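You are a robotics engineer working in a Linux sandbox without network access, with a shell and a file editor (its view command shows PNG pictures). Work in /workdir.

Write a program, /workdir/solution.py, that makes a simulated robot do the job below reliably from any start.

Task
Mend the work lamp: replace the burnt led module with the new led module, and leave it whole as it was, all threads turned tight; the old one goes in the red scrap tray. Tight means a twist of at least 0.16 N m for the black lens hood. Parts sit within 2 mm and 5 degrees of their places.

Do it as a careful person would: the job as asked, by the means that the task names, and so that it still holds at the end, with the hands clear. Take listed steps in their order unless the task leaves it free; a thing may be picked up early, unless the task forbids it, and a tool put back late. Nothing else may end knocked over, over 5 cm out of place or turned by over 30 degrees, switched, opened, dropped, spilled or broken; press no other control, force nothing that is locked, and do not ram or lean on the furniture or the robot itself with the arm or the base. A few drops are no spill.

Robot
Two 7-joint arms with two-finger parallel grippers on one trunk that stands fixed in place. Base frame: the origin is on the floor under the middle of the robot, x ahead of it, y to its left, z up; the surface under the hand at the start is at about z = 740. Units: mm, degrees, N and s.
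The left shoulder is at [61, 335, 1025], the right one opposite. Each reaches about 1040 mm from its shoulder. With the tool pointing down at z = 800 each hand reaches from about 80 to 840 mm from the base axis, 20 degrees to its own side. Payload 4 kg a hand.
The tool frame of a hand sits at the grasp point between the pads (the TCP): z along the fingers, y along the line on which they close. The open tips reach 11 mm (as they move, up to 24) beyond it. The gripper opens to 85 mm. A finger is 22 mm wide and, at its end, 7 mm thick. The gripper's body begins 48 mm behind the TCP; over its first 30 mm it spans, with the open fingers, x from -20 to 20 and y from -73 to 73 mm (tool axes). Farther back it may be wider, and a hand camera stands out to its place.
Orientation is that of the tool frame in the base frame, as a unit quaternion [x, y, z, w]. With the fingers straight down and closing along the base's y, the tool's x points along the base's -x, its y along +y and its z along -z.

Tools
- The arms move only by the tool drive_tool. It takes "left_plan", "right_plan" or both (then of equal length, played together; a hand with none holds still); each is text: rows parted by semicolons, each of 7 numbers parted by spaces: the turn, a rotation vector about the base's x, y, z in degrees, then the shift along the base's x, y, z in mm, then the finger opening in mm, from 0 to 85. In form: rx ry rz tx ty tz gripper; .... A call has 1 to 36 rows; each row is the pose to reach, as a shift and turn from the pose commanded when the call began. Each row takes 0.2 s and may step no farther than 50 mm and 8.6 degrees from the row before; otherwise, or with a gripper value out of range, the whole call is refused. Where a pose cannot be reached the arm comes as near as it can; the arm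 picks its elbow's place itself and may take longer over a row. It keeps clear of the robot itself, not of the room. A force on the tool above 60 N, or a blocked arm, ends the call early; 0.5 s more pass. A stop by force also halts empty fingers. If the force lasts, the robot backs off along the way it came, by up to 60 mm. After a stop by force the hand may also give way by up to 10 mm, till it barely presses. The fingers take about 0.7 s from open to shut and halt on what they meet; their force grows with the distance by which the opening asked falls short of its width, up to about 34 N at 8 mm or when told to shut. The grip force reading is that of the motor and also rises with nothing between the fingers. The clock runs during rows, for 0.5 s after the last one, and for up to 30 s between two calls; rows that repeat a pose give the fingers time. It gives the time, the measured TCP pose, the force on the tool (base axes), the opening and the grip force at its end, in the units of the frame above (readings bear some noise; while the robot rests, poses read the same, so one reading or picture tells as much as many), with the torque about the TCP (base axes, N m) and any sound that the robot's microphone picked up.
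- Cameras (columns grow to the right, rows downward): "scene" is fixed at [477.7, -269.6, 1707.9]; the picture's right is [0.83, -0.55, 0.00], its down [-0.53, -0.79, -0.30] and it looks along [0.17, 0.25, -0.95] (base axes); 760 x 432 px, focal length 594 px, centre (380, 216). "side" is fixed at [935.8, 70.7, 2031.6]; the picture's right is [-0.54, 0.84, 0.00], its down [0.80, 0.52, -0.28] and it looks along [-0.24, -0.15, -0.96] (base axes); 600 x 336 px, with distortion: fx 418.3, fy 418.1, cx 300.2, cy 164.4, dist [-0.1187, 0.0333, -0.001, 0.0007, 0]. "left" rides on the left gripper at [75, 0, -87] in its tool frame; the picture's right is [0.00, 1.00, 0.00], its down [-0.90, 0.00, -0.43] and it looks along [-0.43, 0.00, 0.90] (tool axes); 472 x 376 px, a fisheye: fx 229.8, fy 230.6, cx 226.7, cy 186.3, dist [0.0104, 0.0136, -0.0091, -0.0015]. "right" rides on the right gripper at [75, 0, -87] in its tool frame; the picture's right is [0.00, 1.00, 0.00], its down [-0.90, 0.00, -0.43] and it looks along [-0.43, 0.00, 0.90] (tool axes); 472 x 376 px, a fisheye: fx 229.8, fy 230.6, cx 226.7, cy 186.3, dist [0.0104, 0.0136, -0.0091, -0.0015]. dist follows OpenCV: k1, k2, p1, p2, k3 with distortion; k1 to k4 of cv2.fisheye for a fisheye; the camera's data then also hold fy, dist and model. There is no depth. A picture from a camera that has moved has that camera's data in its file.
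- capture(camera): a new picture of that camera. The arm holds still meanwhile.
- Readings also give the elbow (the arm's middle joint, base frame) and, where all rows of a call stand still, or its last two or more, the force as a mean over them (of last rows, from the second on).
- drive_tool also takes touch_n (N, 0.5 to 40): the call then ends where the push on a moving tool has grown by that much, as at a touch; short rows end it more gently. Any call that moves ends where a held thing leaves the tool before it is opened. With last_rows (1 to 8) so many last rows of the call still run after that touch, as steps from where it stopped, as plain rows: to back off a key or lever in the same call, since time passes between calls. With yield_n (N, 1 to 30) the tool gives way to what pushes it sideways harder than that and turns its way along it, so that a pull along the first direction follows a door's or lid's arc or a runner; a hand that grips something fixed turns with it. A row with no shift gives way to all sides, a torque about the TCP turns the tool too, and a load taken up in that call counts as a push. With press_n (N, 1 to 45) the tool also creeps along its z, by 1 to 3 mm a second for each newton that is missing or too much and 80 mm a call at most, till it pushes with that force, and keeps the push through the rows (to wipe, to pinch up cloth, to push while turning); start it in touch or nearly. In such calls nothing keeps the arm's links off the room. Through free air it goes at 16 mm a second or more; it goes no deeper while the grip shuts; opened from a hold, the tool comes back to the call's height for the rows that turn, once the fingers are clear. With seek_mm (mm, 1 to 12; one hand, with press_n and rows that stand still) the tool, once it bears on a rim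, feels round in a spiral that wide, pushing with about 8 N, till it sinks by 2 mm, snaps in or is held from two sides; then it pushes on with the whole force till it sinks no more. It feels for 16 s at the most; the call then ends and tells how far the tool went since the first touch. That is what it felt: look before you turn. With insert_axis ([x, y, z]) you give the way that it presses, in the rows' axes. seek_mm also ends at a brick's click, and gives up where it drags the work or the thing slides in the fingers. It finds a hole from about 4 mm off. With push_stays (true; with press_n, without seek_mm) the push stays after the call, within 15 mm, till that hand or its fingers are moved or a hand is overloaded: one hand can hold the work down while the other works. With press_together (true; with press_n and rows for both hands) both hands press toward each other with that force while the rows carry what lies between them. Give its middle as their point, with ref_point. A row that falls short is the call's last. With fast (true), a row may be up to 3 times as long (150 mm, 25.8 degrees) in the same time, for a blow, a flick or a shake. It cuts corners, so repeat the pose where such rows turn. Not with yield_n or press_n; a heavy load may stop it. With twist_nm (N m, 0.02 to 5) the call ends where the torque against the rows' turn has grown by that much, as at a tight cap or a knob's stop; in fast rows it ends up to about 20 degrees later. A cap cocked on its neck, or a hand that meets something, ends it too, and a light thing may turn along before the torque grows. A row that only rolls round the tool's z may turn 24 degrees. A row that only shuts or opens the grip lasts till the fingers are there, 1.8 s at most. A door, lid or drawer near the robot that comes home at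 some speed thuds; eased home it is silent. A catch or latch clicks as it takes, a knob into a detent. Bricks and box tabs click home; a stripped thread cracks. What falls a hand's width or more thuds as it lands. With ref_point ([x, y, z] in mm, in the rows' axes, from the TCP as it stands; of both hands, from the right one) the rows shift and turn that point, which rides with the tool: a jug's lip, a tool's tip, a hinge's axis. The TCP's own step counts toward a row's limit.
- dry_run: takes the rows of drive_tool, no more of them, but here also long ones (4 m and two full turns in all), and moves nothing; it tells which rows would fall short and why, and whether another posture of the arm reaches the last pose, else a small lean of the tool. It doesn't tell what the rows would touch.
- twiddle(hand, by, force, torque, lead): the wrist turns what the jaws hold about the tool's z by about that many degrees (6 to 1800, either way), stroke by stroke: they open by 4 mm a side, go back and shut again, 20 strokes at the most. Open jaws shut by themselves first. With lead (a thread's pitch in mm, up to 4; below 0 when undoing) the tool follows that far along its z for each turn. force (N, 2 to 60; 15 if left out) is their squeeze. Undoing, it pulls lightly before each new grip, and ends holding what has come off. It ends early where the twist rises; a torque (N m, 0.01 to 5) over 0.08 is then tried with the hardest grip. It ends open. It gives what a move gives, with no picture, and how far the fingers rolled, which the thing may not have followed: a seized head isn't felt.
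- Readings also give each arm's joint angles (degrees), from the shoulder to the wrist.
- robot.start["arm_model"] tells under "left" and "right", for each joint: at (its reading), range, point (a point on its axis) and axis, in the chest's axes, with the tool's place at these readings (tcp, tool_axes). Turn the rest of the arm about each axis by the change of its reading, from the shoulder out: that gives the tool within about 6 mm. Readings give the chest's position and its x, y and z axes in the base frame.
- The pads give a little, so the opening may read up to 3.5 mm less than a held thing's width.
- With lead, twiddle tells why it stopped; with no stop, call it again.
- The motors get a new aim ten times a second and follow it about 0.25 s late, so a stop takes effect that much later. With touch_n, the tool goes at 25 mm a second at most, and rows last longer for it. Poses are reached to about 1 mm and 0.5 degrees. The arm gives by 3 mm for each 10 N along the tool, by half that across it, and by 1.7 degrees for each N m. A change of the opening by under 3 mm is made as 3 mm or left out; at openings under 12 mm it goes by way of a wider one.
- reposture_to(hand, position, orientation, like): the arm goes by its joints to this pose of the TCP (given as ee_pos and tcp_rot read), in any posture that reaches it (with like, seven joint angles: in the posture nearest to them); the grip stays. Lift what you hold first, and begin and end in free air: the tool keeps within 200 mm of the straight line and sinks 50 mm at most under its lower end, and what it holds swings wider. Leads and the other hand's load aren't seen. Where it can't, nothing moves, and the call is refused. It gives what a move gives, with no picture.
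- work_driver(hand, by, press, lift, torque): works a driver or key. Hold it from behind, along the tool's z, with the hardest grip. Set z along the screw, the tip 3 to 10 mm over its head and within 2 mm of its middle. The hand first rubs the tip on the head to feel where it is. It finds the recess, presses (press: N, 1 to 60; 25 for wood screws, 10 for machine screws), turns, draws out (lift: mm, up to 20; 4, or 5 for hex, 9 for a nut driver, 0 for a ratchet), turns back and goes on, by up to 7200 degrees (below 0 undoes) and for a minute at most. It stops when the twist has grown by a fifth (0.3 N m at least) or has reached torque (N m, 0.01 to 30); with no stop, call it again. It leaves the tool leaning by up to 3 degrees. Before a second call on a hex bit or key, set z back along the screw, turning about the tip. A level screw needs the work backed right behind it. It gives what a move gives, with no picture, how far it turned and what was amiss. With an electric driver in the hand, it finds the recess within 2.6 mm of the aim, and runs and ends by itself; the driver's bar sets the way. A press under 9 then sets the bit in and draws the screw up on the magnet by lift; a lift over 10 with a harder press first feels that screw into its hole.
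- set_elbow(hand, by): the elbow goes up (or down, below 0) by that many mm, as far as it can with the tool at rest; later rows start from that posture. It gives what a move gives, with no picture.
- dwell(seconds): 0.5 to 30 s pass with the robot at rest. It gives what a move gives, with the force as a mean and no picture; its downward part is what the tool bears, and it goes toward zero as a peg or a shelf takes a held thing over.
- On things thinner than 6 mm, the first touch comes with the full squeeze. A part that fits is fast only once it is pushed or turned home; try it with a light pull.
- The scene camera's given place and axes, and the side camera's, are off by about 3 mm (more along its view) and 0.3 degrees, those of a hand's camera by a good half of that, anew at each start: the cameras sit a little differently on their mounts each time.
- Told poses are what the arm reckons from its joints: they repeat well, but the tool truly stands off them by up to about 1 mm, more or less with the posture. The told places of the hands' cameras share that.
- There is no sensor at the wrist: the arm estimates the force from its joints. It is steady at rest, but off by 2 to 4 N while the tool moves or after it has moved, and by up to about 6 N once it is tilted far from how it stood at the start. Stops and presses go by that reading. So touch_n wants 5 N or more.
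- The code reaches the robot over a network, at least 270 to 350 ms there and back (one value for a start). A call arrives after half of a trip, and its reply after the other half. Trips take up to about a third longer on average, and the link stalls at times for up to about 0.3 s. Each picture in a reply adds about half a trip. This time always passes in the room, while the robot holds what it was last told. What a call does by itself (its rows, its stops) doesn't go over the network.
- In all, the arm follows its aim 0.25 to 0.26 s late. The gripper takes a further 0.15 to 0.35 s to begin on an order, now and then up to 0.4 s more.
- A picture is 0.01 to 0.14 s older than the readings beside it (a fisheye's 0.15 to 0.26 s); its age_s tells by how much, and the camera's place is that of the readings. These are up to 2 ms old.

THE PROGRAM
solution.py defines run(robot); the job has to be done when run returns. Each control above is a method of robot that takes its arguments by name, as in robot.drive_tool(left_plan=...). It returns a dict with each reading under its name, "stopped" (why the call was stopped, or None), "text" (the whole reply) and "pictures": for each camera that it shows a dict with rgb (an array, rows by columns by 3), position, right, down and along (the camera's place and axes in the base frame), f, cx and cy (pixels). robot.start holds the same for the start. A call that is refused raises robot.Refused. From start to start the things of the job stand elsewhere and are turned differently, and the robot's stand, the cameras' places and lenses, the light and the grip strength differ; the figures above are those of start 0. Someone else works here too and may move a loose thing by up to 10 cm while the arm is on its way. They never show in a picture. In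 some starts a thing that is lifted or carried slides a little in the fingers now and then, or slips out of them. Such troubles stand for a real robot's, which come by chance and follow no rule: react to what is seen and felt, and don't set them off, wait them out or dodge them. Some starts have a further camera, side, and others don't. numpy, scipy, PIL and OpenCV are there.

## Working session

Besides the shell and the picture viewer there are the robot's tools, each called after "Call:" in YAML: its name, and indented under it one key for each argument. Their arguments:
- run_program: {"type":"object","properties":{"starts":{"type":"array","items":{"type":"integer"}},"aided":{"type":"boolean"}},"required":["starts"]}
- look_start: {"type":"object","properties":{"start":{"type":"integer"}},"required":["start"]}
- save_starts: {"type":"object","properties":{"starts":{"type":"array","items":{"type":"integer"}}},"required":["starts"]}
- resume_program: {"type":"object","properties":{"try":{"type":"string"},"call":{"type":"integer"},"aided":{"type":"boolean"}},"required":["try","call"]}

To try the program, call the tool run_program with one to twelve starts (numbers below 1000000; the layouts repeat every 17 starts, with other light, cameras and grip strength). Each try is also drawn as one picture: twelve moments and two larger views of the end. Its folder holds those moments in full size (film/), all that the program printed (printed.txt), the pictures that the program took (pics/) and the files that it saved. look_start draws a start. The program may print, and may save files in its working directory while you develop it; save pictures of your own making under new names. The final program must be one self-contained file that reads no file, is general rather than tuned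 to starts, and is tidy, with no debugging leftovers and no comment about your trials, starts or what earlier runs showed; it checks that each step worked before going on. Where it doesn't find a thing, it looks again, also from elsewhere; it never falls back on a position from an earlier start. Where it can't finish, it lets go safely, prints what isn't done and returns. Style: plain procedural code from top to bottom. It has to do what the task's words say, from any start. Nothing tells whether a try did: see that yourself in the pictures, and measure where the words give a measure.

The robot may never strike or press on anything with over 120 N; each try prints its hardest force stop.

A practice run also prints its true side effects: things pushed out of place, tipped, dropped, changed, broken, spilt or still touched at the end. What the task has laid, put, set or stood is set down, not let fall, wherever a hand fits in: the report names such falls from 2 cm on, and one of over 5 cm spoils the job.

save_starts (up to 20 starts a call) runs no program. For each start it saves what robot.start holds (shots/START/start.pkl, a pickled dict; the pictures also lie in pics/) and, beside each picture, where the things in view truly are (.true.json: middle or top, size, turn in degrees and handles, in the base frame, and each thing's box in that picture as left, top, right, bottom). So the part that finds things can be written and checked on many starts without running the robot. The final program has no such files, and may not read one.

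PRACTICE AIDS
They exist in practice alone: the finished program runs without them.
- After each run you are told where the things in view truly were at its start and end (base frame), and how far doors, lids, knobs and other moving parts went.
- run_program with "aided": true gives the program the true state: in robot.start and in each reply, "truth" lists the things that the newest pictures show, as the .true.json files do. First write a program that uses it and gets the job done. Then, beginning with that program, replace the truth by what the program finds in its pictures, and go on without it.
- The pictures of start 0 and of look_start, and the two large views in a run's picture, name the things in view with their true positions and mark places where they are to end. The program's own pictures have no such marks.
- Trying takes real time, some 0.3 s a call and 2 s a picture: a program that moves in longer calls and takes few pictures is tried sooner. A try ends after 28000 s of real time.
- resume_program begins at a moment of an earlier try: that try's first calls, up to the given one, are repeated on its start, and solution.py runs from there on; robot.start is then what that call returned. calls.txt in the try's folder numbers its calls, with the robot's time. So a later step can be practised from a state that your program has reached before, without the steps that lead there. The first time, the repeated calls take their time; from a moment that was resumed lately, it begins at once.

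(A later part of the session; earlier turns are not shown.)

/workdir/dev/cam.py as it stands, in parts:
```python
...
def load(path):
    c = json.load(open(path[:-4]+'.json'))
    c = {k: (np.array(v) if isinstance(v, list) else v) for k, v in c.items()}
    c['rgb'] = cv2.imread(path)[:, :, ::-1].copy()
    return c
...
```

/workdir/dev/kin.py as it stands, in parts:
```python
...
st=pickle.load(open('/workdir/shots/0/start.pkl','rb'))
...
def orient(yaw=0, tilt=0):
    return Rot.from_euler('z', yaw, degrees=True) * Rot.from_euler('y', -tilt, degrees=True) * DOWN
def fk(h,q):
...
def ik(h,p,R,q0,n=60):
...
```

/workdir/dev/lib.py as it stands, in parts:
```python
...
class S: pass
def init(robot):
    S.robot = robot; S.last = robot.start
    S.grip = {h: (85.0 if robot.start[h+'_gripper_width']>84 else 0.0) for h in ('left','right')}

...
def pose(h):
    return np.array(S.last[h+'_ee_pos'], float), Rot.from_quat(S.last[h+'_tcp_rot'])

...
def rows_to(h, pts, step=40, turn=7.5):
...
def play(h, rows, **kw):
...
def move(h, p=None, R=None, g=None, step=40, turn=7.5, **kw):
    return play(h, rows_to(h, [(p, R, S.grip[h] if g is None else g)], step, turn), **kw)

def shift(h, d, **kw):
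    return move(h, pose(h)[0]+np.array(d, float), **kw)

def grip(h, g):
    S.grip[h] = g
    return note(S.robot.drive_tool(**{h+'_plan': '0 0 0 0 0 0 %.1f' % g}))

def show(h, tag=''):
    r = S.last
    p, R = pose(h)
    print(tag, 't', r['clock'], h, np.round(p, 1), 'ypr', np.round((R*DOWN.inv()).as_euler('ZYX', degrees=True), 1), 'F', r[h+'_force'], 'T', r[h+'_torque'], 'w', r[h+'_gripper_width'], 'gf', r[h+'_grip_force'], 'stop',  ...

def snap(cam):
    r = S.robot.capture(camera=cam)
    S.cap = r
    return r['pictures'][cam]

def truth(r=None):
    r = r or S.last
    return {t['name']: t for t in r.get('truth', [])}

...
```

```bash
cd /workdir; ls; ls dev runs; cat dev/lib.py; cat dev/cam.py; cat dev/mk.sh
```

```text
dev
pics
runs
shots
solution.py
start0
dev:
cam.py
e1.py
e2.py
e3.py
e4.py
e5.py
e6.py
e7.py
g1.py
g2.py
g3.py
k2.py
kin.py
lib.py
m.png
m2.png
mk.sh
mont.py
ov.py
ov0.png
ov1.png
ov2.png
z.py
z1.png
z2.png

runs:
002_start0
003_start12
004_start12
005_start12
006_start12
007_start12
008_start12
009_start12
import numpy as np, cv2
from scipy.spatial.transform import Rotation as Rot

DOWN = Rot.from_quat([0, 1, 0, 0])
class S: pass

def init(robot):
    S.robot = robot; S.last = robot.start
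    S.grip = {h: (85.0 if robot.start[h+'_gripper_width']>84 else 0.0) for h in ('left','right')}

def note(r):
    S.last = r
    return r

def pose(h):
    return np.array(S.last[h+'_ee_pos'], float), Rot.from_quat(S.last[h+'_tcp_rot'])

def orient(yaw=0, tilt=0):
    """yaw about base z; tilt>0 swings the fingers toward the hand's forward (away from camera)"""
    return Rot.from_euler('z', yaw, degrees=True) * Rot.from_euler('y', -tilt, degrees=True) * DOWN

def rows_to(h, pts, step=40, turn=7.5):
    p0, R0 = pose(h); p, R = p0, R0; rows = []
    for (q, Q, g) in pts:
        q = p if q is None else np.array(q, float); Q = R if Q is None else Q
        rv = (Q * R.inv()).as_rotvec()
        n = max(1, int(np.ceil(max(np.linalg.norm(q-p)/step, np.degrees(np.linalg.norm(rv))/turn))))
        for i in range(1, n+1):
            rows.append((p+(q-p)*i/n, Rot.from_rotvec(rv*i/n)*R, g))
        p, R = q, Q
    return rows

def play(h, rows, **kw):
    p0, R0 = pose(h)
    for k in range(0, len(rows), 20):
        part = rows[k:k+20]
        txt = ';'.join(' '.join('%.3f' % v for v in [*np.degrees((R*R0.inv()).as_rotvec()), *(p-p0), g]) for p, R, g in part)
        r = note(S.robot.drive_tool(**{h+'_plan': txt}, **kw))
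        S.grip[h] = part[-1][2]
        if r['stopped']: 
            print('  stopped', h, r['stopped']); break
        p0, R0 = part[-1][0], part[-1][1]
    return r

def move(h, p=None, R=None, g=None, step=40, turn=7.5, **kw):
    return play(h, rows_to(h, [(p, R, S.grip[h] if g is None else g)], step, turn), **kw)

def shift(h, d, **kw):
    return move(h, pose(h)[0]+np.array(d, float), **kw)

def grip(h, g):
    S.grip[h] = g
    return note(S.robot.drive_tool(**{h+'_plan': '0 0 0 0 0 0 %.1f' % g}))

def show(h, tag=''):
    r = S.last
    p, R = pose(h)
    print(tag, 't', r['clock'], h, np.round(p, 1), 'ypr', np.round((R*DOWN.inv()).as_euler('ZYX', degrees=True), 1), 'F', r[h+'_force'], 'T', r[h+'_torque'], 'w', r[h+'_gripper_width'], 'gf', r[h+'_grip_force'], 'stop', r['stopped'])

def snap(cam):
    r = S.robot.capture(camera=cam)
    S.cap = r
    return r['pictures'][cam]

def truth(r=None):
    r = r or S.last
    return {t['name']: t for t in r.get('truth', [])}

def look_at(h, target, R, dist, g=None):
    """put the camera dist from target, along its axis"""
    cam = R.apply([75, 0, -87]); along = R.apply([-0.43, 0, 0.903])
    return move(h, np.array(target)-along*dist-cam, R, g)

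from scipy.optimize import least_squares
def chain(h, q):
    m = S.robot.start.get('arm_model', None) or S.model
    m = m[h]; R = np.eye(3); t = np.zeros(3); pts = []
    for a, p, at, qi in zip(m['axis'], m['point'], m['at'], q):
        a = np.array(a); p = np.array(p)
        pts.append(R@p+t)
        Q = cv2.Rodrigues(a/np.linalg.norm(a)*np.radians(qi-at))[0]
        t = t+R@(p-Q@p); R = R@Q
    c = np.array([0, 0, 1024.9])
    return R@np.array(m['tcp'])+t+c, R@np.array(m['tool_axes']).T, np.array(pts)+c

def posture(h, p, R):
    m = (S.robot.start.get('arm_model', None) or S.model)[h]
    lo, hi = np.array(m['range']).T; Rm = R.as_matrix()
    def res(q):
        x, X, pts = chain(h, q)
        edge = np.maximum(0, 30-np.minimum(q-lo, hi-q))
        return np.r_[x-p, 300*cv2.Rodrigues(Rm@X.T)[0].ravel(), 0.02*q[2], 0.05*edge]
    best = min((least_squares(res, [0, 50, 0, 90, q5, 50, q7], bounds=(lo, hi), max_nfev=60) for q5 in (-60, 60) for q7 in (-110, 0, 110)), key=lambda s: s.cost)
    return best.x, np.linalg.norm(best.fun[:6])

def repost(h, p, R):
    q, e = posture(h, np.array(p, float), R)
    r = note(S.robot.reposture_to(hand=h, position=[float(v) for v in p], orientation=[float(v) for v in R.as_quat()], like=[float(v) for v in q]))
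    print('repost', h, np.round(q), round(e, 1), '->', r[h+'_joint angles'], r['stopped'])
    return r

S.model = {'left': {'at': [7.53, 19.86, -30.54, 78.65, 10.01, 84.18, 142.44], 'range': [[-175.0, 175.0], [-126.0, 126.0], [-175.0, 175.0], [2.0, 145.0], [-175.0, 175.0], [-117.0, 117.0], [-175.0, 175.0]], 'point': [[60.0, 330.0, -128.4], [60.7, 335.3, 0.0], [132.4, 332.3, 197.9], [199.5, 317.9, 396.8], [360.1, 186.4, 376.7], [443.5, 121.9, 365.9], [443.3, 121.9, 198.5]], 'axis': [[0.0, 0.0, -1.0], [0.1311, 0.9914, 0.0], [0.3368, -0.0445, 0.9405], [0.5867, 0.7912, -0.1726], [0.7883, -0.6068, -0.1018], [0.61, 0.7924, 0.0002], [-0.0002, 0.0004, -1.0]], 'slides': [False, False, False, False, False, False, False], 'tcp': [443.3, 121.9, 56.4], 'tool_axes': [[-1.0, 0.0004, 0.0002], [0.0004, 1.0, 0.0004], [-0.0002, 0.0004, -1.0]]}, 'right': {'at': [32.36, 39.48, 71.15, 84.09, -37.37, 82.8, -140.73], 'range': [[-175.0, 175.0], [-126.0, 126.0], [-175.0, 175.0], [2.0, 145.0], [-175.0, 175.0], [-117.0, 117.0], [-175.0, 175.0]], 'point': [[60.0, -330.0, -128.4], [62.9, -334.5, 0.0], [179.3, -268.3, 162.4], [295.1, -192.5, 320.9], [458.2, -319.0, 291.0], [539.7, -385.4, 277.8], [539.9, -385.2, 110.4]], 'axis': [[0.0, 0.0, 1.0], [-0.5352, 0.8447, 0.0], [-0.5371, -0.3403, -0.7718], [0.4441, 0.6638, -0.6018], [-0.7686, 0.6274, 0.1249], [0.6324, 0.7746, 0.0005], [-0.0007, -0.0001, 1.0]], 'slides': [False, False, False, False, False, False, False], 'tcp': [540.0, -385.2, -31.7], 'tool_axes': [[-1.0, -0.0006, -0.0007], [-0.0006, 1.0, 0.0001], [0.0007, 0.0001, -1.0]]}}
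import numpy as np, cv2, json
def load(path):
    c = json.load(open(path[:-4]+'.json'))
    c = {k: (np.array(v) if isinstance(v, list) else v) for k, v in c.items()}
    c['rgb'] = cv2.imread(path)[:, :, ::-1].copy()
    return c
def axes(c): return np.array([c['right'], c['down'], c['along']], float)
def project(c, P):
    q = (np.asarray(P, float)-c['position'])@axes(c).T
    x, y, z = q[..., 0], q[..., 1], q[..., 2]
    if c.get('model') == 'fisheye':
        r = np.hypot(x, y)+1e-9; t = np.arctan2(r, z); k = c['dist']; t2 = t*t
        s = t*(1+t2*(k[0]+t2*(k[1]+t2*(k[2]+t2*k[3]))))/r
        u, v = x*s, y*s
    else:
        z = np.maximum(z, 1); u, v = x/z, y/z
        if 'dist' in c:
            k1, k2, p1, p2, k3 = c['dist']; r2 = u*u+v*v; s = 1+r2*(k1+r2*(k2+r2*k3))
            u, v = u*s+2*p1*u*v+p2*(r2+2*u*u), v*s+p1*(r2+2*v*v)+2*p2*u*v
    return np.stack([c['cx']+c['f']*u, c['cy']+c.get('fy', c['f'])*v], -1)
def ray(c, uv):
    uv = np.asarray(uv, float)
    u = (uv[..., 0]-c['cx'])/c['f']; v = (uv[..., 1]-c['cy'])/c.get('fy', c['f'])
    d = np.hypot(u, v)+1e-9; t = d.copy(); k = c['dist']
    for _ in range(6):
        t2 = t*t; t = d/(1+t2*(k[0]+t2*(k[1]+t2*(k[2]+t2*k[3]))))
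    return np.stack([u/d*np.sin(t), v/d*np.sin(t), np.cos(t)], -1)@axes(c)
def hit(c, uv, z):
    d = ray(c, uv); return c['position']+d*((z-c['position'][2])/d[..., 2])[..., None]
def ortho(c, centre, half, res, z):
    g = np.arange(-half, half+1e-6, res)
    X, Y = np.meshgrid(centre[0]+g, centre[1]+g, indexing='ij')
    uv = project(c, np.stack([X, Y, np.full_like(X, z)], -1)).astype(np.float32)
    return cv2.remap(c['rgb'], uv[..., 0], uv[..., 1], cv2.INTER_CUBIC)
#!/bin/bash
cat /workdir/dev/lib.py "$1" > /workdir/solution.py
```

View /workdir/start0/pics/000_scene.png

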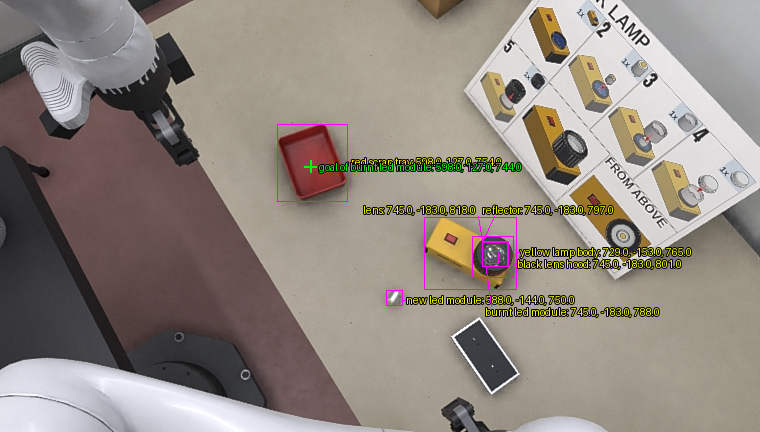

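```bash
cd /workdir; cat dev/e7.py; cat dev/g3.py; cat dev/kin.py; cat dev/mont.py; cat shots/12/pics/*scene*.true.json | head -80
```

```text
def run(robot):
    init(robot); S.grip['right'] = 0; S.grip['left'] = 0
    shift('left', [0, 30, 50])
    tray = np.array([624, 236, 0.])
    move('left', [560, 120, 900]); move('left', None, orient(90, 10)); move('left', tray+[0, 0, 830]); show('left'); snap('left')
    shift('left', [0, 0, -45]); shift('left', [0, 0, -30], step=4, touch_n=6); show('left'); snap('left')
    grip('left', 36); snap('left'); shift('left', [0, 0, 80]); snap('left')
    grip('right', 85); shift('right', [0, -40, 100]); 
    s = np.array([502, -34.5, 782])
    for R, dist in ((orient(90, 0), 130), (orient(90, 0), 110),):
        look_at('right', s+[0, 0, 25], R, dist); show('right'); snap('right'); print(truth(S.cap))
    move('right', [502, -34.5, 812], orient(90), g=20); snap('right')
    move('right', [502, -34.5, 850], orient(90), g=85)
    move('right', [545, -225, 850], orient(90)); snap('right')
    move('right', [545, -225, 785], orient(90)); snap('right')
    move('right', [480, -205, 840], orient(90)); move('right', [480, -205, 840], orient(123)); snap('right')
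    move('right', [480, -205, 770], orient(123), g=50); snap('right')
from cam import *
import pickle
from scipy.ndimage import map_coordinates, gaussian_filter1d
np.set_printoptions(precision=2,suppress=True,linewidth=200)
pics=[]
for s in range(17):
    d=pickle.load(open(f'../shots/{s}/start.pkl','rb'))
    for h in ('left','right'): pics.append(d['pictures'][h])
# segments (5x crop coords) dark on the left of direction
def P(x,y): return np.array([x/5+70-.5,y/5+205-.5])
segs={'Ltip':(P(330,74),P(370,75)),'Lend':(P(386,100),P(402,170)),'Lin':(P(398,250),P(335,420)),'Llink':(P(295,490),P(380,630)),'Lpalm':(P(550,574),P(630,580)),
      'Rtip':(P(1190,76),P(1230,76)),'Rend':(P(1155,170),P(1172,100)),'Rin':(P(1225,420),P(1160,250)),'Rlink':(P(1172,630),P(1258,490)),'Rpalm':(P(910,582),P(995,576))}
out=[]
for c in pics:
    g=c['rgb'].astype(float).mean(2); row=[]
    for n,(a,b) in segs.items():
        t=(b-a)/np.linalg.norm(b-a); nrm=np.array([t[1],-t[0]])
        o=np.arange(-6,6.01,.1); es=[]
        for f in np.linspace(0,1,7):
            q=a+(b-a)*f+o[:,None]*nrm
            v=map_coordinates(g,[q[:,1],q[:,0]],order=1); dv=gaussian_filter1d(v,8,order=1)
            es.append(o[np.argmax(dv)])
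        row.append(np.median(es))
    out.append(row)
out=np.array(out); print(list(segs)); print(out); print(np.median(out,0)); print(out.std(0))
import numpy as np, pickle
from scipy.spatial.transform import Rotation as Rot
from scipy.optimize import least_squares
st=pickle.load(open('/workdir/shots/0/start.pkl','rb'))
DOWN = Rot.from_quat([0, 1, 0, 0])
def orient(yaw=0, tilt=0):
    return Rot.from_euler('z', yaw, degrees=True) * Rot.from_euler('y', -tilt, degrees=True) * DOWN
def fk(h,q):
    m=st['arm_model'][h]; R=np.eye(3); t=np.zeros(3); pts=[]; ax=[]
    for i in range(7):
        a=np.array(m['axis'][i]); p=np.array(m['point'][i]); a=a/np.linalg.norm(a)
        pts.append(R@p+t); ax.append(R@a)
        Q=Rot.from_rotvec(a*np.radians(q[i]-m['at'][i])).as_matrix()
        t=t+R@(p-Q@p); R=R@Q
    c=np.array(st['chest position'])
    return R@np.array(m['tcp'])+t+c, R@np.array(m['tool_axes']).T, np.array(pts)+c, np.array(ax)
def ik(h,p,R,q0,n=60):
    q=np.array(q0,float); Rm=R.as_matrix()
    for _ in range(n):
        x,X,pts,ax=fk(h,q)
        e=np.r_[(p-x)/300,Rot.from_matrix(Rm@X.T).as_rotvec()]
        J=np.vstack([np.cross(ax,x-pts).T/300,ax.T])
        dq=J.T@np.linalg.solve(J@J.T+1e-3*np.eye(6),e)
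        q+=np.degrees(dq*min(1,0.2/max(1e-9,np.abs(dq).max())))
        if np.abs(e).max()<1e-4: break
    return q,np.abs(e).max(),pts
if __name__=='__main__':
    np.set_printoptions(precision=0,suppress=True,linewidth=160)
    print(fk('right',[50.0, 53.7, 65.7, 75.6, -48.0, 80.0, -166.3])[:3])
    for h,name,z,yaws,tilt in (('left','hold',775,(-290,-270,-250),-60),('right','insert',795,(250,270,290),-68),('right','vert',795,(90,),0),('right','ins2',795,(70,90,110),35)):
      for x,y in ((450,-170),(450,130),(600,0),(740,-170),(740,130)):
        for yaw in yaws:
            q=np.array(st['arm_model'][h]['at']); p0=fk(h,q)[0]
            for s in np.linspace(0,1,25):
                q,e,pts=ik(h,p0+(np.array([x,y,z])-p0)*s,orient(yaw*s,tilt*s),q)
            print(name,x,y,yaw,q,round(e,3),'elbow',pts[3],'wrist',pts[5])
import sys,glob,cv2,numpy as np,os
# mont.py out cols scale [crop x0,y0,x1,y1|-] files...
out,cols,sc,crop=sys.argv[1],int(sys.argv[2]),float(sys.argv[3]),sys.argv[4]
ims=[]
for f in sys.argv[5:]:
    im=cv2.imread(f)
    if crop!='-':
        x0,y0,x1,y1=map(int,crop.split(',')); im=im[y0:y1,x0:x1]
    im=cv2.resize(im,None,fx=sc,fy=sc,interpolation=cv2.INTER_CUBIC if sc>1 else cv2.INTER_AREA)
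    if ims: im=cv2.resize(im,ims[0].shape[1::-1])
    lab=os.path.basename(f)[:-4]
    p=f.split('/')
    if len(p)>2 and p[-2]=='pics': lab=p[-3][:14]+' '+lab
    cv2.putText(im,lab,(4,14),0,0.45,(0,255,0),1)
    ims.append(im)
while len(ims)%cols: ims.append(ims[0]*0)
cv2.imwrite(out,np.vstack([np.hstack(ims[i:i+cols]) for i in range(0,len(ims),cols)]))
{"time_s": 0.0, "things": [{"name": "yellow lamp body", "centre": [501.0, -2.0, 765.0], "size": [134.0, 58.0, 50.0], "yaw": -91.0, "tilt": 0, "foot_top_z": [740.0, 790.0], "box": [365, 204, 420, 268]}, {"name": "reflector", "centre": [500.0, -36.0, 797.0], "size": [44.0, 44.0, 30.0], "yaw": -91.0, "tilt": 0, "foot_top_z": [782.0, 812.0], "box": [375, 192, 396, 203]}, {"name": "lens", "centre": [500.0, -36.0, 818.0], "size": [44.0, 44.0, 25.0], "yaw": -91.0, "tilt": 0, "foot_top_z": [806.0, 831.0], "box": [375, 187, 396, 204]}, {"name": "new led module", "centre": [480.0, -205.0, 750.0], "size": [20.0, 20.0, 25.0], "yaw": -57.0, "tilt": 90, "foot_top_z": [740.0, 760.0], "box": [359, 165, 370, 176]}, {"name": "black lens hood", "centre": [500.0, -36.0, 801.0], "size": [58.0, 58.0, 37.0], "yaw": -91.0, "tilt": 0, "foot_top_z": [782.0, 819.0], "box": [370, 187, 401, 222]}, {"name": "burnt led module", "centre": [500.0, -36.0, 788.0], "size": [20.0, 20.0, 25.0], "yaw": -91.0, "tilt": 0, "foot_top_z": [776.0, 801.0]}, {"name": "scrap tray", "top": [624.0, 236.0, 744.0], "size": [108.0, 78.0], "yaw": -115.0}, {"name": "red scrap tray", "centre": [624.0, 236.0, 754.0], "size": [120.0, 90.0, 28.0], "yaw": -115.0, "tilt": 0, "foot_top_z": [740.0, 768.0], "box": [340, 320, 405, 400]}, {"name": "work lamp leaflet", "centre": [779.0, -95.0, 873.0], "size": [420.0, 193.0, 265.0], "yaw": -78.0, "tilt": 0, "foot_top_z": [740.0, 1005.0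], "box": [131, 76, 334, 350]}]}
```

```bash
cd /workdir; ls shots/12 shots/12/pics; ls runs/009_start12/pics | head -50; cat runs/009_start12/printed.txt | head -60
```

```text
shots/12:
pics
start.pkl

shots/12/pics:
000_left.json
000_left.png
000_left.true.json
000_right.json
000_right.png
000_right.true.json
000_scene.json
000_scene.png
000_scene.true.json
000_side.json
000_side.png
000_side.true.json
119_left.json
119_left.png
123_left.json
123_left.png
125_left.json
125_left.png
127_left.json
127_left.png
131_right.json
131_right.png
134_right.json
134_right.png
136_right.json
136_right.png
139_right.json
139_right.png
141_right.json
141_right.png
144_right.json
144_right.png
147_right.json
147_right.png
 t 235.7 left [624.  236.7 829.2] ypr [ 90.3 -10.1  -0.1] F [1.1, -0.1, 0.9] T [0.0, 0.06, -0.22] w 20.0 gf 30.5 stop None
  stopped left stopped in row 5 (left hand): the force on the tool changed by as much as was asked; the commanded pose now lies on the row's line, as far along as the tool got
 t 239.2 left [624.8 236.2 776.8] ypr [ 90.3 -10.1  -0.1] F [0.7, -0.2, 1.9] T [-0.14, -0.02, -0.09] w 20.0 gf 30.7 stop stopped in row 5 (left hand): the force on the tool changed by as much as was asked; the commanded pose now lies on the row's line, as far along as the tool got
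 t 250.5 right [501.9 -15.8 838.6] ypr [89.8 -0.5  0. ] F [0.2, -0.1, 1.5] T [0.05, 0.03, -0.08] w 85.1 gf 0.1 stop None
{'yellow lamp body': {'name': 'yellow lamp body', 'centre': [502.0, 0.0, 765.0], 'size': [134.0, 58.0, 50.0], 'yaw': -90.0, 'tilt': 0, 'foot_top_z': [740.0, 790.0]}, 'reflector': {'name': 'reflector', 'centre': [399.0, -290.0, 755.0], 'size': [44.0, 44.0, 30.0], 'yaw': -91.0, 'tilt': 0, 'foot_top_z': [740.0, 770.0]}, 'new led module': {'name': 'new led module', 'centre': [480.0, -205.0, 750.0], 'size': [20.0, 20.0, 25.0], 'yaw': -57.0, 'tilt': 90, 'foot_top_z': [740.0, 760.0]}, 'black lens hood': {'name': 'black lens hood', 'centre': [401.0, -159.0, 758.0], 'size': [58.0, 58.0, 37.0], 'yaw': 90.0, 'tilt': 0, 'foot_top_z': [740.0, 777.0]}, 'burnt led module': {'name': 'burnt led module', 'centre': [623.0, 253.0, 754.0], 'size': [20.0, 20.0, 25.0], 'yaw': 1.0, 'tilt': 90, 'foot_top_z': [743.0, 765.0]}, 'scrap tray': {'name': 'scrap tray', 'top': [624.0, 236.0, 744.0], 'size': [108.0, 78.0], 'yaw': -115.0}, 'red scrap tray': {'name': 'red scrap tray', 'centre': [624.0, 236.0, 754.0], 'size': [120.0, 90.0, 28.0], 'yaw': -115.0, 'tilt': 0, 'foot_top_z': [740.0, 768.0]}, 'work lamp leaflet': {'name': 'work lamp leaflet', 'centre': [779.0, -95.0, 873.0], 'size': [420.0, 193.0, 265.0], 'yaw': -78.0, 'tilt': 0, 'foot_top_z': [740.0, 1005.0]}, 'returns carton': {'name': 'returns carton', 'centre': [915.0, 420.0, 795.0], 'size': [220.0, 150.0, 110.0], 'yaw': -84.0, 'tilt': 0, 'foot_top_z': [740.0, 850.0]}}
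 t 251.9 right [501.9  -6.6 819.4] ypr [90.3  0.4 -0.2] F [2.2, -0.6, 0.9] T [0.23, 0.25, -0.07] w 85.1 gf 0.0 stop None
{'yellow lamp body': {'name': 'yellow lamp body', 'centre': [502.0, 0.0, 765.0], 'size': [134.0, 58.0, 50.0], 'yaw': -90.0, 'tilt': 0, 'foot_top_z': [740.0, 790.0]}, 'reflector': {'name': 'reflector', 'centre': [399.0, -290.0, 755.0], 'size': [44.0, 44.0, 30.0], 'yaw': -91.0, 'tilt': 0, 'foot_top_z': [740.0, 770.0]}, 'new led module': {'name': 'new led module', 'centre': [480.0, -205.0, 750.0], 'size': [20.0, 20.0, 25.0], 'yaw': -57.0, 'tilt': 90, 'foot_top_z': [740.0, 760.0]}, 'black lens hood': {'name': 'black lens hood', 'centre': [401.0, -159.0, 758.0], 'size': [58.0, 58.0, 37.0], 'yaw': 90.0, 'tilt': 0, 'foot_top_z': [740.0, 777.0]}, 'burnt led module': {'name': 'burnt led module', 'centre': [623.0, 253.0, 754.0], 'size': [20.0, 20.0, 25.0], 'yaw': 1.0, 'tilt': 90, 'foot_top_z': [743.0, 765.0]}, 'scrap tray': {'name': 'scrap tray', 'top': [624.0, 236.0, 744.0], 'size': [108.0, 78.0], 'yaw': -115.0}, 'red scrap tray': {'name': 'red scrap tray', 'centre': [624.0, 236.0, 754.0], 'size': [120.0, 90.0, 28.0], 'yaw': -115.0, 'tilt': 0, 'foot_top_z': [740.0, 768.0]}, 'work lamp leaflet': {'name': 'work lamp leaflet', 'centre': [779.0, -95.0, 873.0], 'size': [420.0, 193.0, 265.0], 'yaw': -78.0, 'tilt': 0, 'foot_top_z': [740.0, 1005.0]}, 'returns carton': {'name': 'returns carton', 'centre': [915.0, 420.0, 795.0], 'size': [220.0, 150.0, 110.0], 'yaw': -84.0, 'tilt': 0, 'foot_top_z': [740.0, 850.0]}}
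```

```bash
cd /workdir; python dev/mont.py dev/m.png 3 1.3 - runs/009_start12/pics/1{19,23,25,27}_left.png runs/009_start12/pics/1{31,34,36,39,41,44,47}_right.png
```

```text
(no output)
```

View /workdir/dev/m.png

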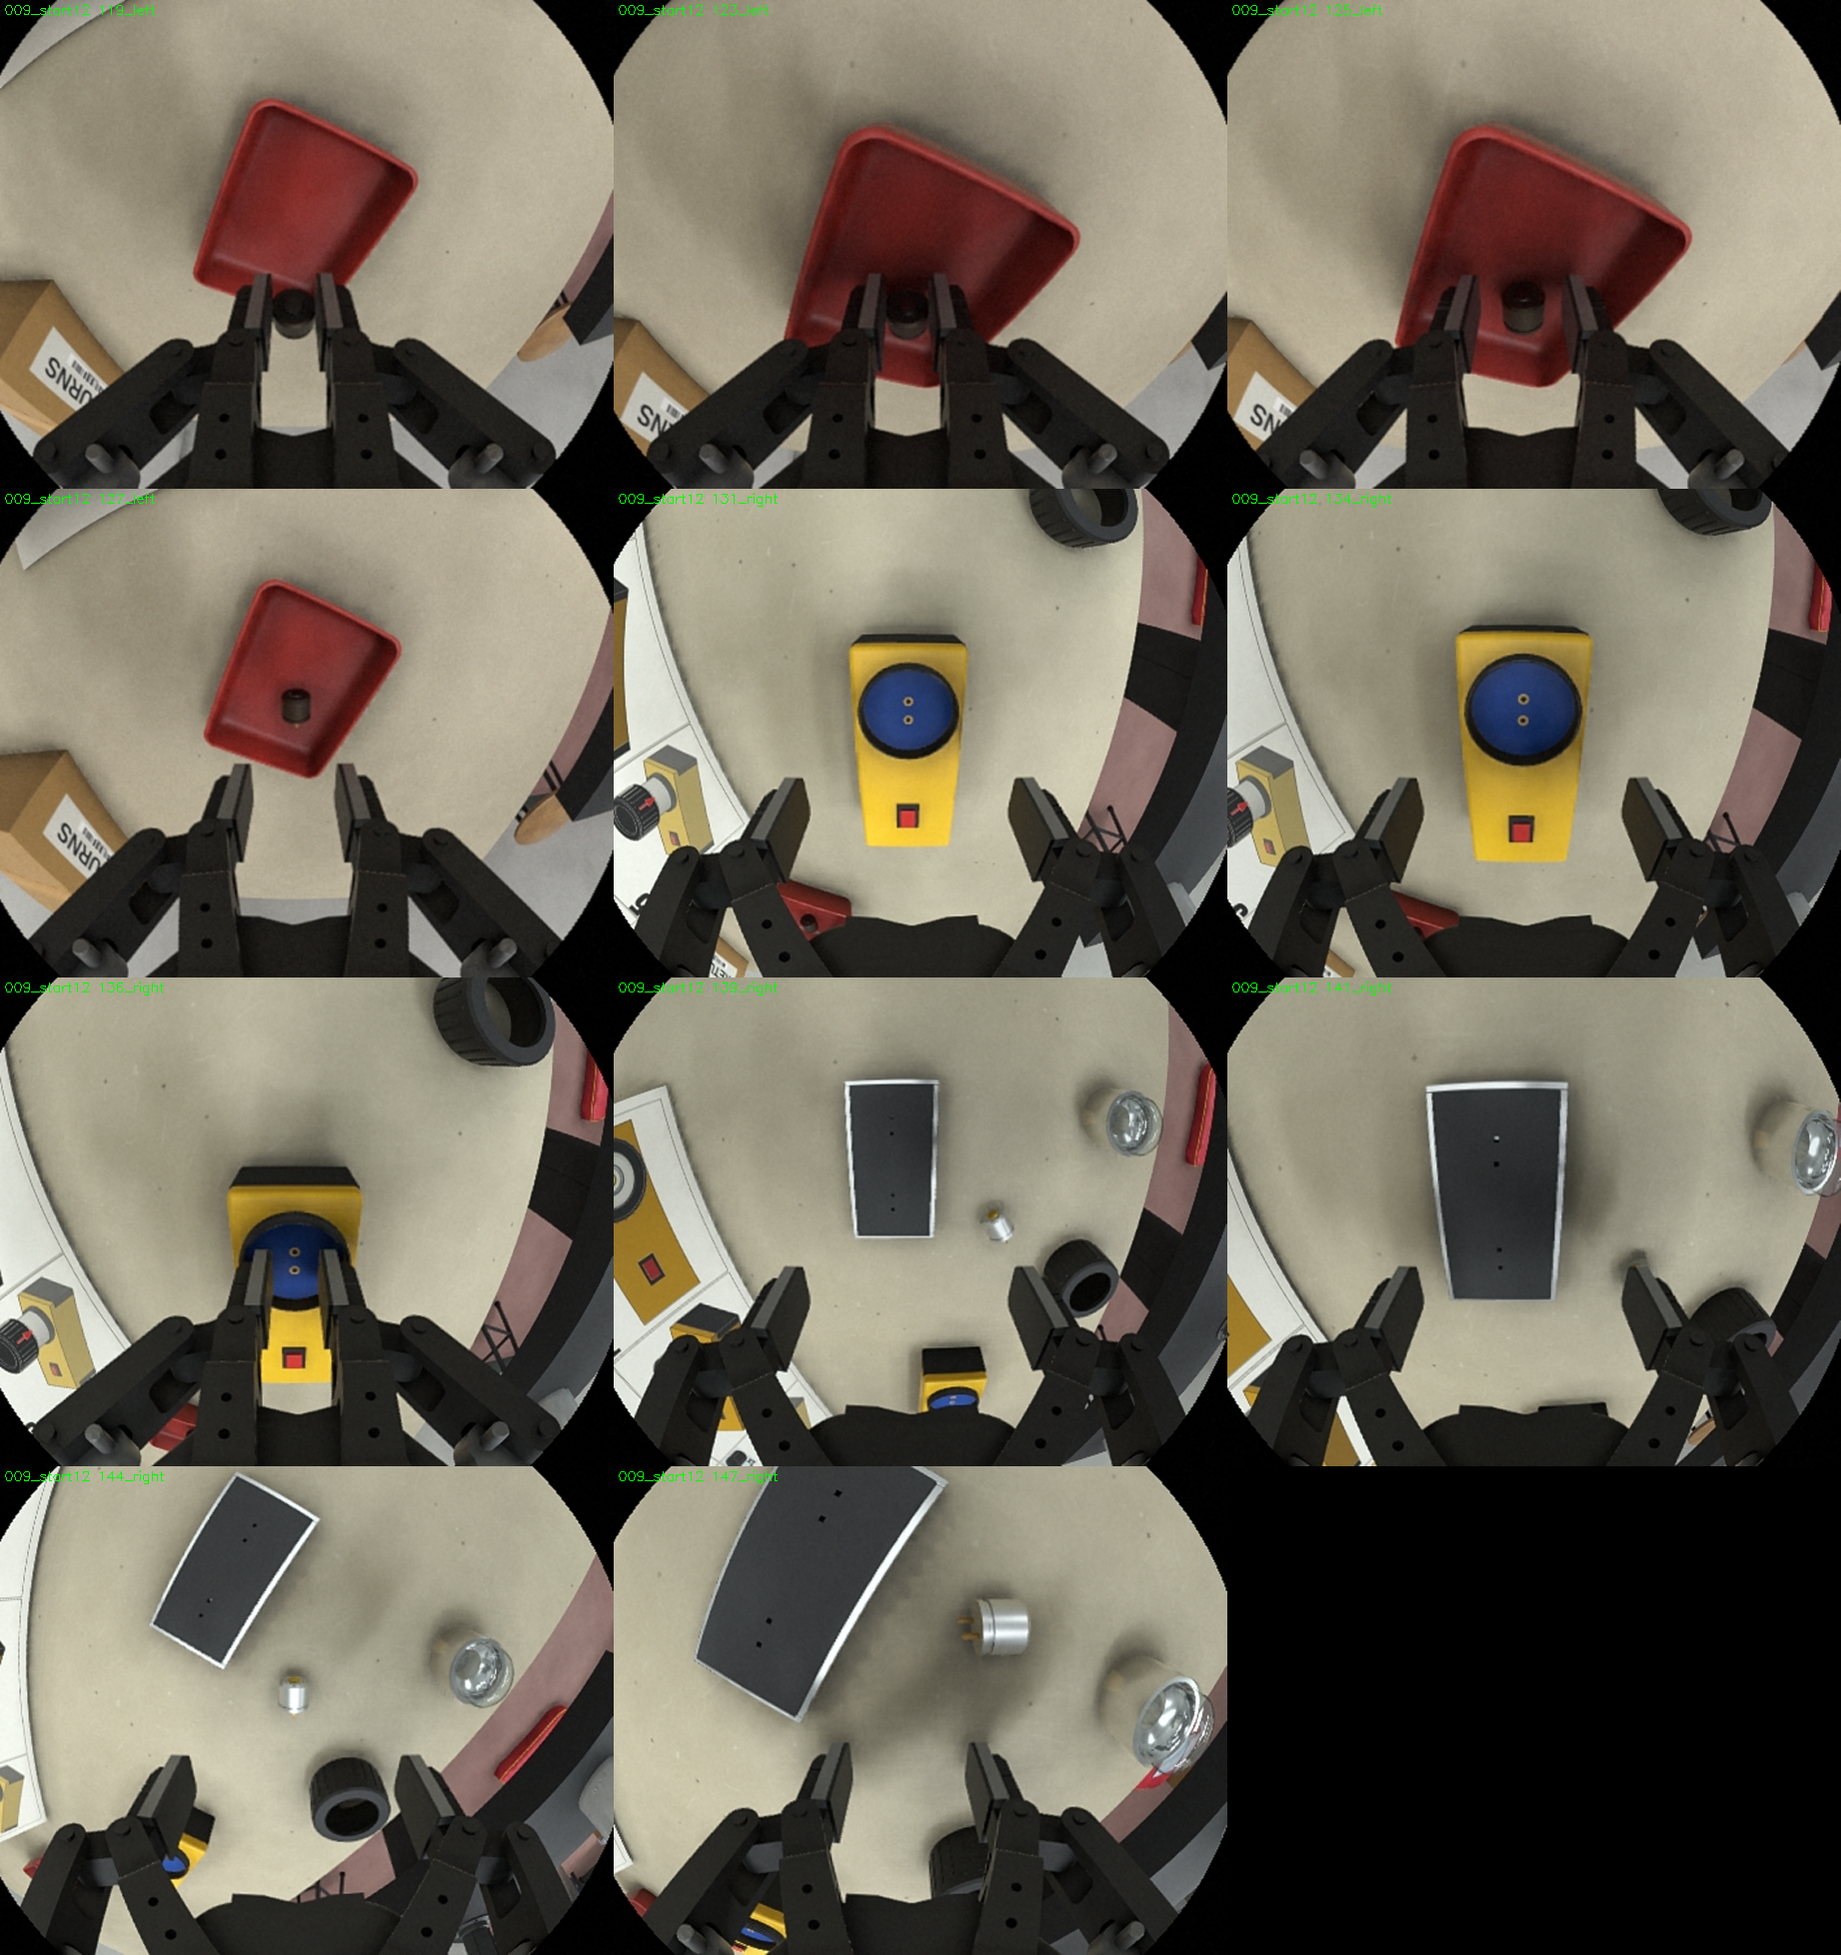

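```bash
cd /workdir/dev; cat > k3.py <<'E'
from kin import *
import glob, json
np.set_printoptions(precision=0,suppress=True,linewidth=160)
for s in range(17):
    T={}
    for f in glob.glob(f'../shots/{s}/pics/*.true.json'):
        for t in json.load(open(f))['things']: T[t['name']]=t
    def g(n):
        t=T.get(n); return '%5.0f %5.0f %5.0f'%(*t['centre'][:2],t['yaw']) if t else '    -     -     -'
    l=T['yellow lamp body']; a=np.radians(l['yaw']); sk=np.array(l['centre'][:2])+34*np.array([np.cos(a),np.sin(a)])
    m=np.array(T['new led module']['centre'][:2])
    print(s,'lamp',g('yellow lamp body'),'| mod',g('new led module'),'| tray',g('red scrap tray'),'| leaf',g('work lamp leaflet'),'| sockR %.0f sockL %.0f modR %.0f modL %.0f'%(np.hypot(*(sk-[61,-335])),np.hypot(*(sk-[61,335])),np.hypot(*(m-[61,-335])),np.hypot(*(m-[61,335]))), [n for n in T if n not in ('yellow lamp body','new led module','red scrap tray','work lamp leaflet','reflector','lens','black lens hood','burnt led module','scrap tray')])
for P in ((520,-20,920),(560,-20,930),(520,-60,920)):
  for yaw in (270,285,300):
    q=np.array(st['arm_model']['left']['at']); p0=fk('left',q)[0]
    for s in np.linspace(0,1,40): q,e,pts=ik('left',p0+(np.array(P)-p0)*s,orient(yaw*s,0),q)
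    for s in np.linspace(0,1,20): q,e,pts=ik('left',np.array(P),orient(yaw,90*s),q)
    print(P,yaw,q,round(e,3),pts[3],pts[5], orient(yaw,90).apply([0,0,100]))
E
python k3.py
```

```text
0 lamp   729  -153   -62 | mod   588  -144  -157 | tray   598   127  -103 | leaf     -     -     - | sockR 701 sockL 858 modR 561 modL 712 []
1 lamp   560  -172   -69 | mod   299   -96    73 | tray   390    67   -54 | leaf   774  -204  -101 | sockR 528 sockL 743 modR 337 modL 492 []
2 lamp   510   -70  -174 | mod   663  -284  -154 | tray   697    29  -124 | leaf   821  -357   -96 | sockR 491 sockL 582 modR 604 modL 863 []
3 lamp   555   -85  -113 | mod   421  -361   148 | tray   448   121   -94 | leaf   766  -286   -91 | sockR 528 sockL 659 modR 361 modL 784 []
4 lamp   604   -98   -74 | mod   686    50  -156 | tray   670   302  -119 | leaf     -     -     - | sockR 589 sockL 722 modR 734 modL 687 []
5 lamp   652    99  -118 | mod   555  -129   168 | tray   596   261   -93 | leaf     -     -     - | sockR 703 sockL 634 modR 535 modL 678 []
6 lamp   612   -67  -135 | mod   770   -78  -117 | tray   574   179  -124 | leaf     -     -     - | sockR 581 sockL 678 modR 754 modL 821 []
7 lamp   459   -69   -85 | mod   659  -335   -30 | tray   692    63   -28 | leaf   844  -293   -96 | sockR 463 sockL 594 modR 598 modL 898 []
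8 lamp   564  -126  -108 | mod   670  -136  -138 | tray   718   100  -117 | leaf     -     -     - | sockR 523 sockL 697 modR 641 modL 770 []
9 lamp   572    31   -79 | mod   723    22    34 | tray   732   173   -70 | leaf     -     -     - | sockR 615 sockL 618 modR 752 modL 732 []
10 lamp   563   -55  -119 | mod   443  -204  -113 | tray   549   209  -102 | leaf     -     -     - | sockR 546 sockL 642 modR 404 modL 661 []
11 lamp   671    91  -117 | mod   622   196    57 | tray   481   251   -59 | leaf   884  -137   -90 | sockR 714 sockL 655 modR 772 modL 578 []
12 lamp   501    -2   -91 | mod   480  -205   -57 | tray   624   236  -115 | leaf   779   -95   -78 | sockR 531 sockL 575 modR 439 modL 683 []
13 lamp   725   -82  -105 | mod   581    30   -37 | tray   622   166   -64 | leaf     -     -     - | sockR 691 sockL 795 modR 635 modL 603 []
14 lamp   626  -148  -102 | mod   663  -304   154 | tray   712   146   -51 | leaf   874  -286   -76 | sockR 579 sockL 760 modR 603 modL 878 []
15 lamp   529   -22  -102 | mod   631  -341   177 | tray   561   134   -88 | leaf   815  -344  -100 | sockR 539 sockL 604 modR 570 modL 884 ['returns carton']
16 lamp   597    84  -106 | mod   501   -67   130 | tray   502   267   -88 | leaf   777    57   -84 | sockR 653 sockL 598 modR 515 modL 596 []
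(520, -20, 920) 270 [ -4.  64. -14. 101. -89.  78. -16.] 0.0 [ 435.  363. 1213.] [520. 290. 920.] [  -0. -100.   -0.]
(520, -20, 920) 285 [  -1.   61.  -11.  116. -110.   80.    1.] 0.0 [ 428.  341. 1228.] [440. 279. 920.] [ 26. -97.  -0.]
(520, -20, 920) 300 [  14.   61.   -1.  129. -134.   96.    8.] 0.0 [ 418.  248. 1230.] [365. 248. 920.] [ 50. -87.  -0.]
(560, -20, 930) 270 [ -4.  64. -14.  93. -87.  78. -24.] 0.0 [ 436.  363. 1209.] [560. 290. 930.] [  -0. -100.   -0.]
(560, -20, 930) 285 [  -2.   61.  -13.  109. -107.   76.   -7.] 0.0 [ 426.  349. 1232.] [480. 279. 930.] [ 26. -97.  -0.]
(560, -20, 930) 300 [  10.   59.   -4.  122. -132.   88.    3.] 0.0 [ 415.  271. 1243.] [405. 248. 930.] [ 50. -87.  -0.]
(520, -60, 920) 270 [ -1.  64. -17. 100. -92.  74. -16.] 0.0 [ 438.  343. 1209.] [520. 250. 920.] [  -0. -100.   -0.]
(520, -60, 920) 285 [   4.   62.  -14.  115. -115.   77.    1.] 0.0 [ 429.  313. 1225.] [440. 239. 920.] [ 26. -97.  -0.]
(520, -60, 920) 300 [  21.   61.   -0.  126. -141.   95.    5.] 0.0 [ 403.  202. 1232.] [365. 208. 920.] [ 50. -87.  -0.]
```

```bash
cd /workdir; cat > dev/e8.py <<'E'
def unit(a): return np.array([np.cos(np.radians(a)), np.sin(np.radians(a)), 0])
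def fix(h, p, R):
    "absolute move, then correct"
    move(h, p, R)
def turn(h, y0, y1, p=None):
    n = int(np.ceil(abs(y1-y0)/60))
    p = pose(h)[0] if p is None else p
    play(h, rows_to(h, [(p, orient(y0+(y1-y0)*i/n), S.grip[h]) for i in range(1, n+1)]))
def run(robot):
    init(robot); S.grip['right'] = 50; S.grip['left'] = 36
    shift('right', [0, 0, 80]); 
    move('right', [487, -274, 850], orient(38)); snap('right'); T = truth(S.cap)['new led module']; print(T)
    m = np.array(T['centre']); 
    move('right', [m[0], m[1], 800], orient(38), g=40); snap('right')
    move('right', [m[0], m[1], 766.5], orient(38), g=40); snap('right'); show('right')
    grip('right', 0); show('right'); snap('right')
    shift('right', [0, 0, 60]); move('right', [500, -170, 830], orient(90)); snap('right')
    shift('right', [0, 0, -55]); shift('right', [0, 0, -15], step=3, touch_n=6); show('right'); grip('right', 40); shift('right', [0, 0, 80]); snap('right')
    T = truth(S.cap)['new led module']; print(T)
    move('right', [520, -380, 1000], orient(90))
    move('left', [520, 0, 950], orient(90)); turn('left', 90, 270); show('left')
    move('left', [500, -170, 850], orient(270), g=40); snap('left'); T = truth(S.cap)['new led module']; print(T)
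E
dev/mk.sh dev/e8.py; tail -5 runs/009_start12/calls.txt
```

```text
121 263.2 s drive_tool
122 265.0 s drive_tool
123 265.3 s capture
124 266.7 s drive_tool
125 267.0 s capture
```

Call:
resume_program:
  try: "009_start12"
  call: 147
  aided: true

```text
refused: call: 1 to 125 in that try
```

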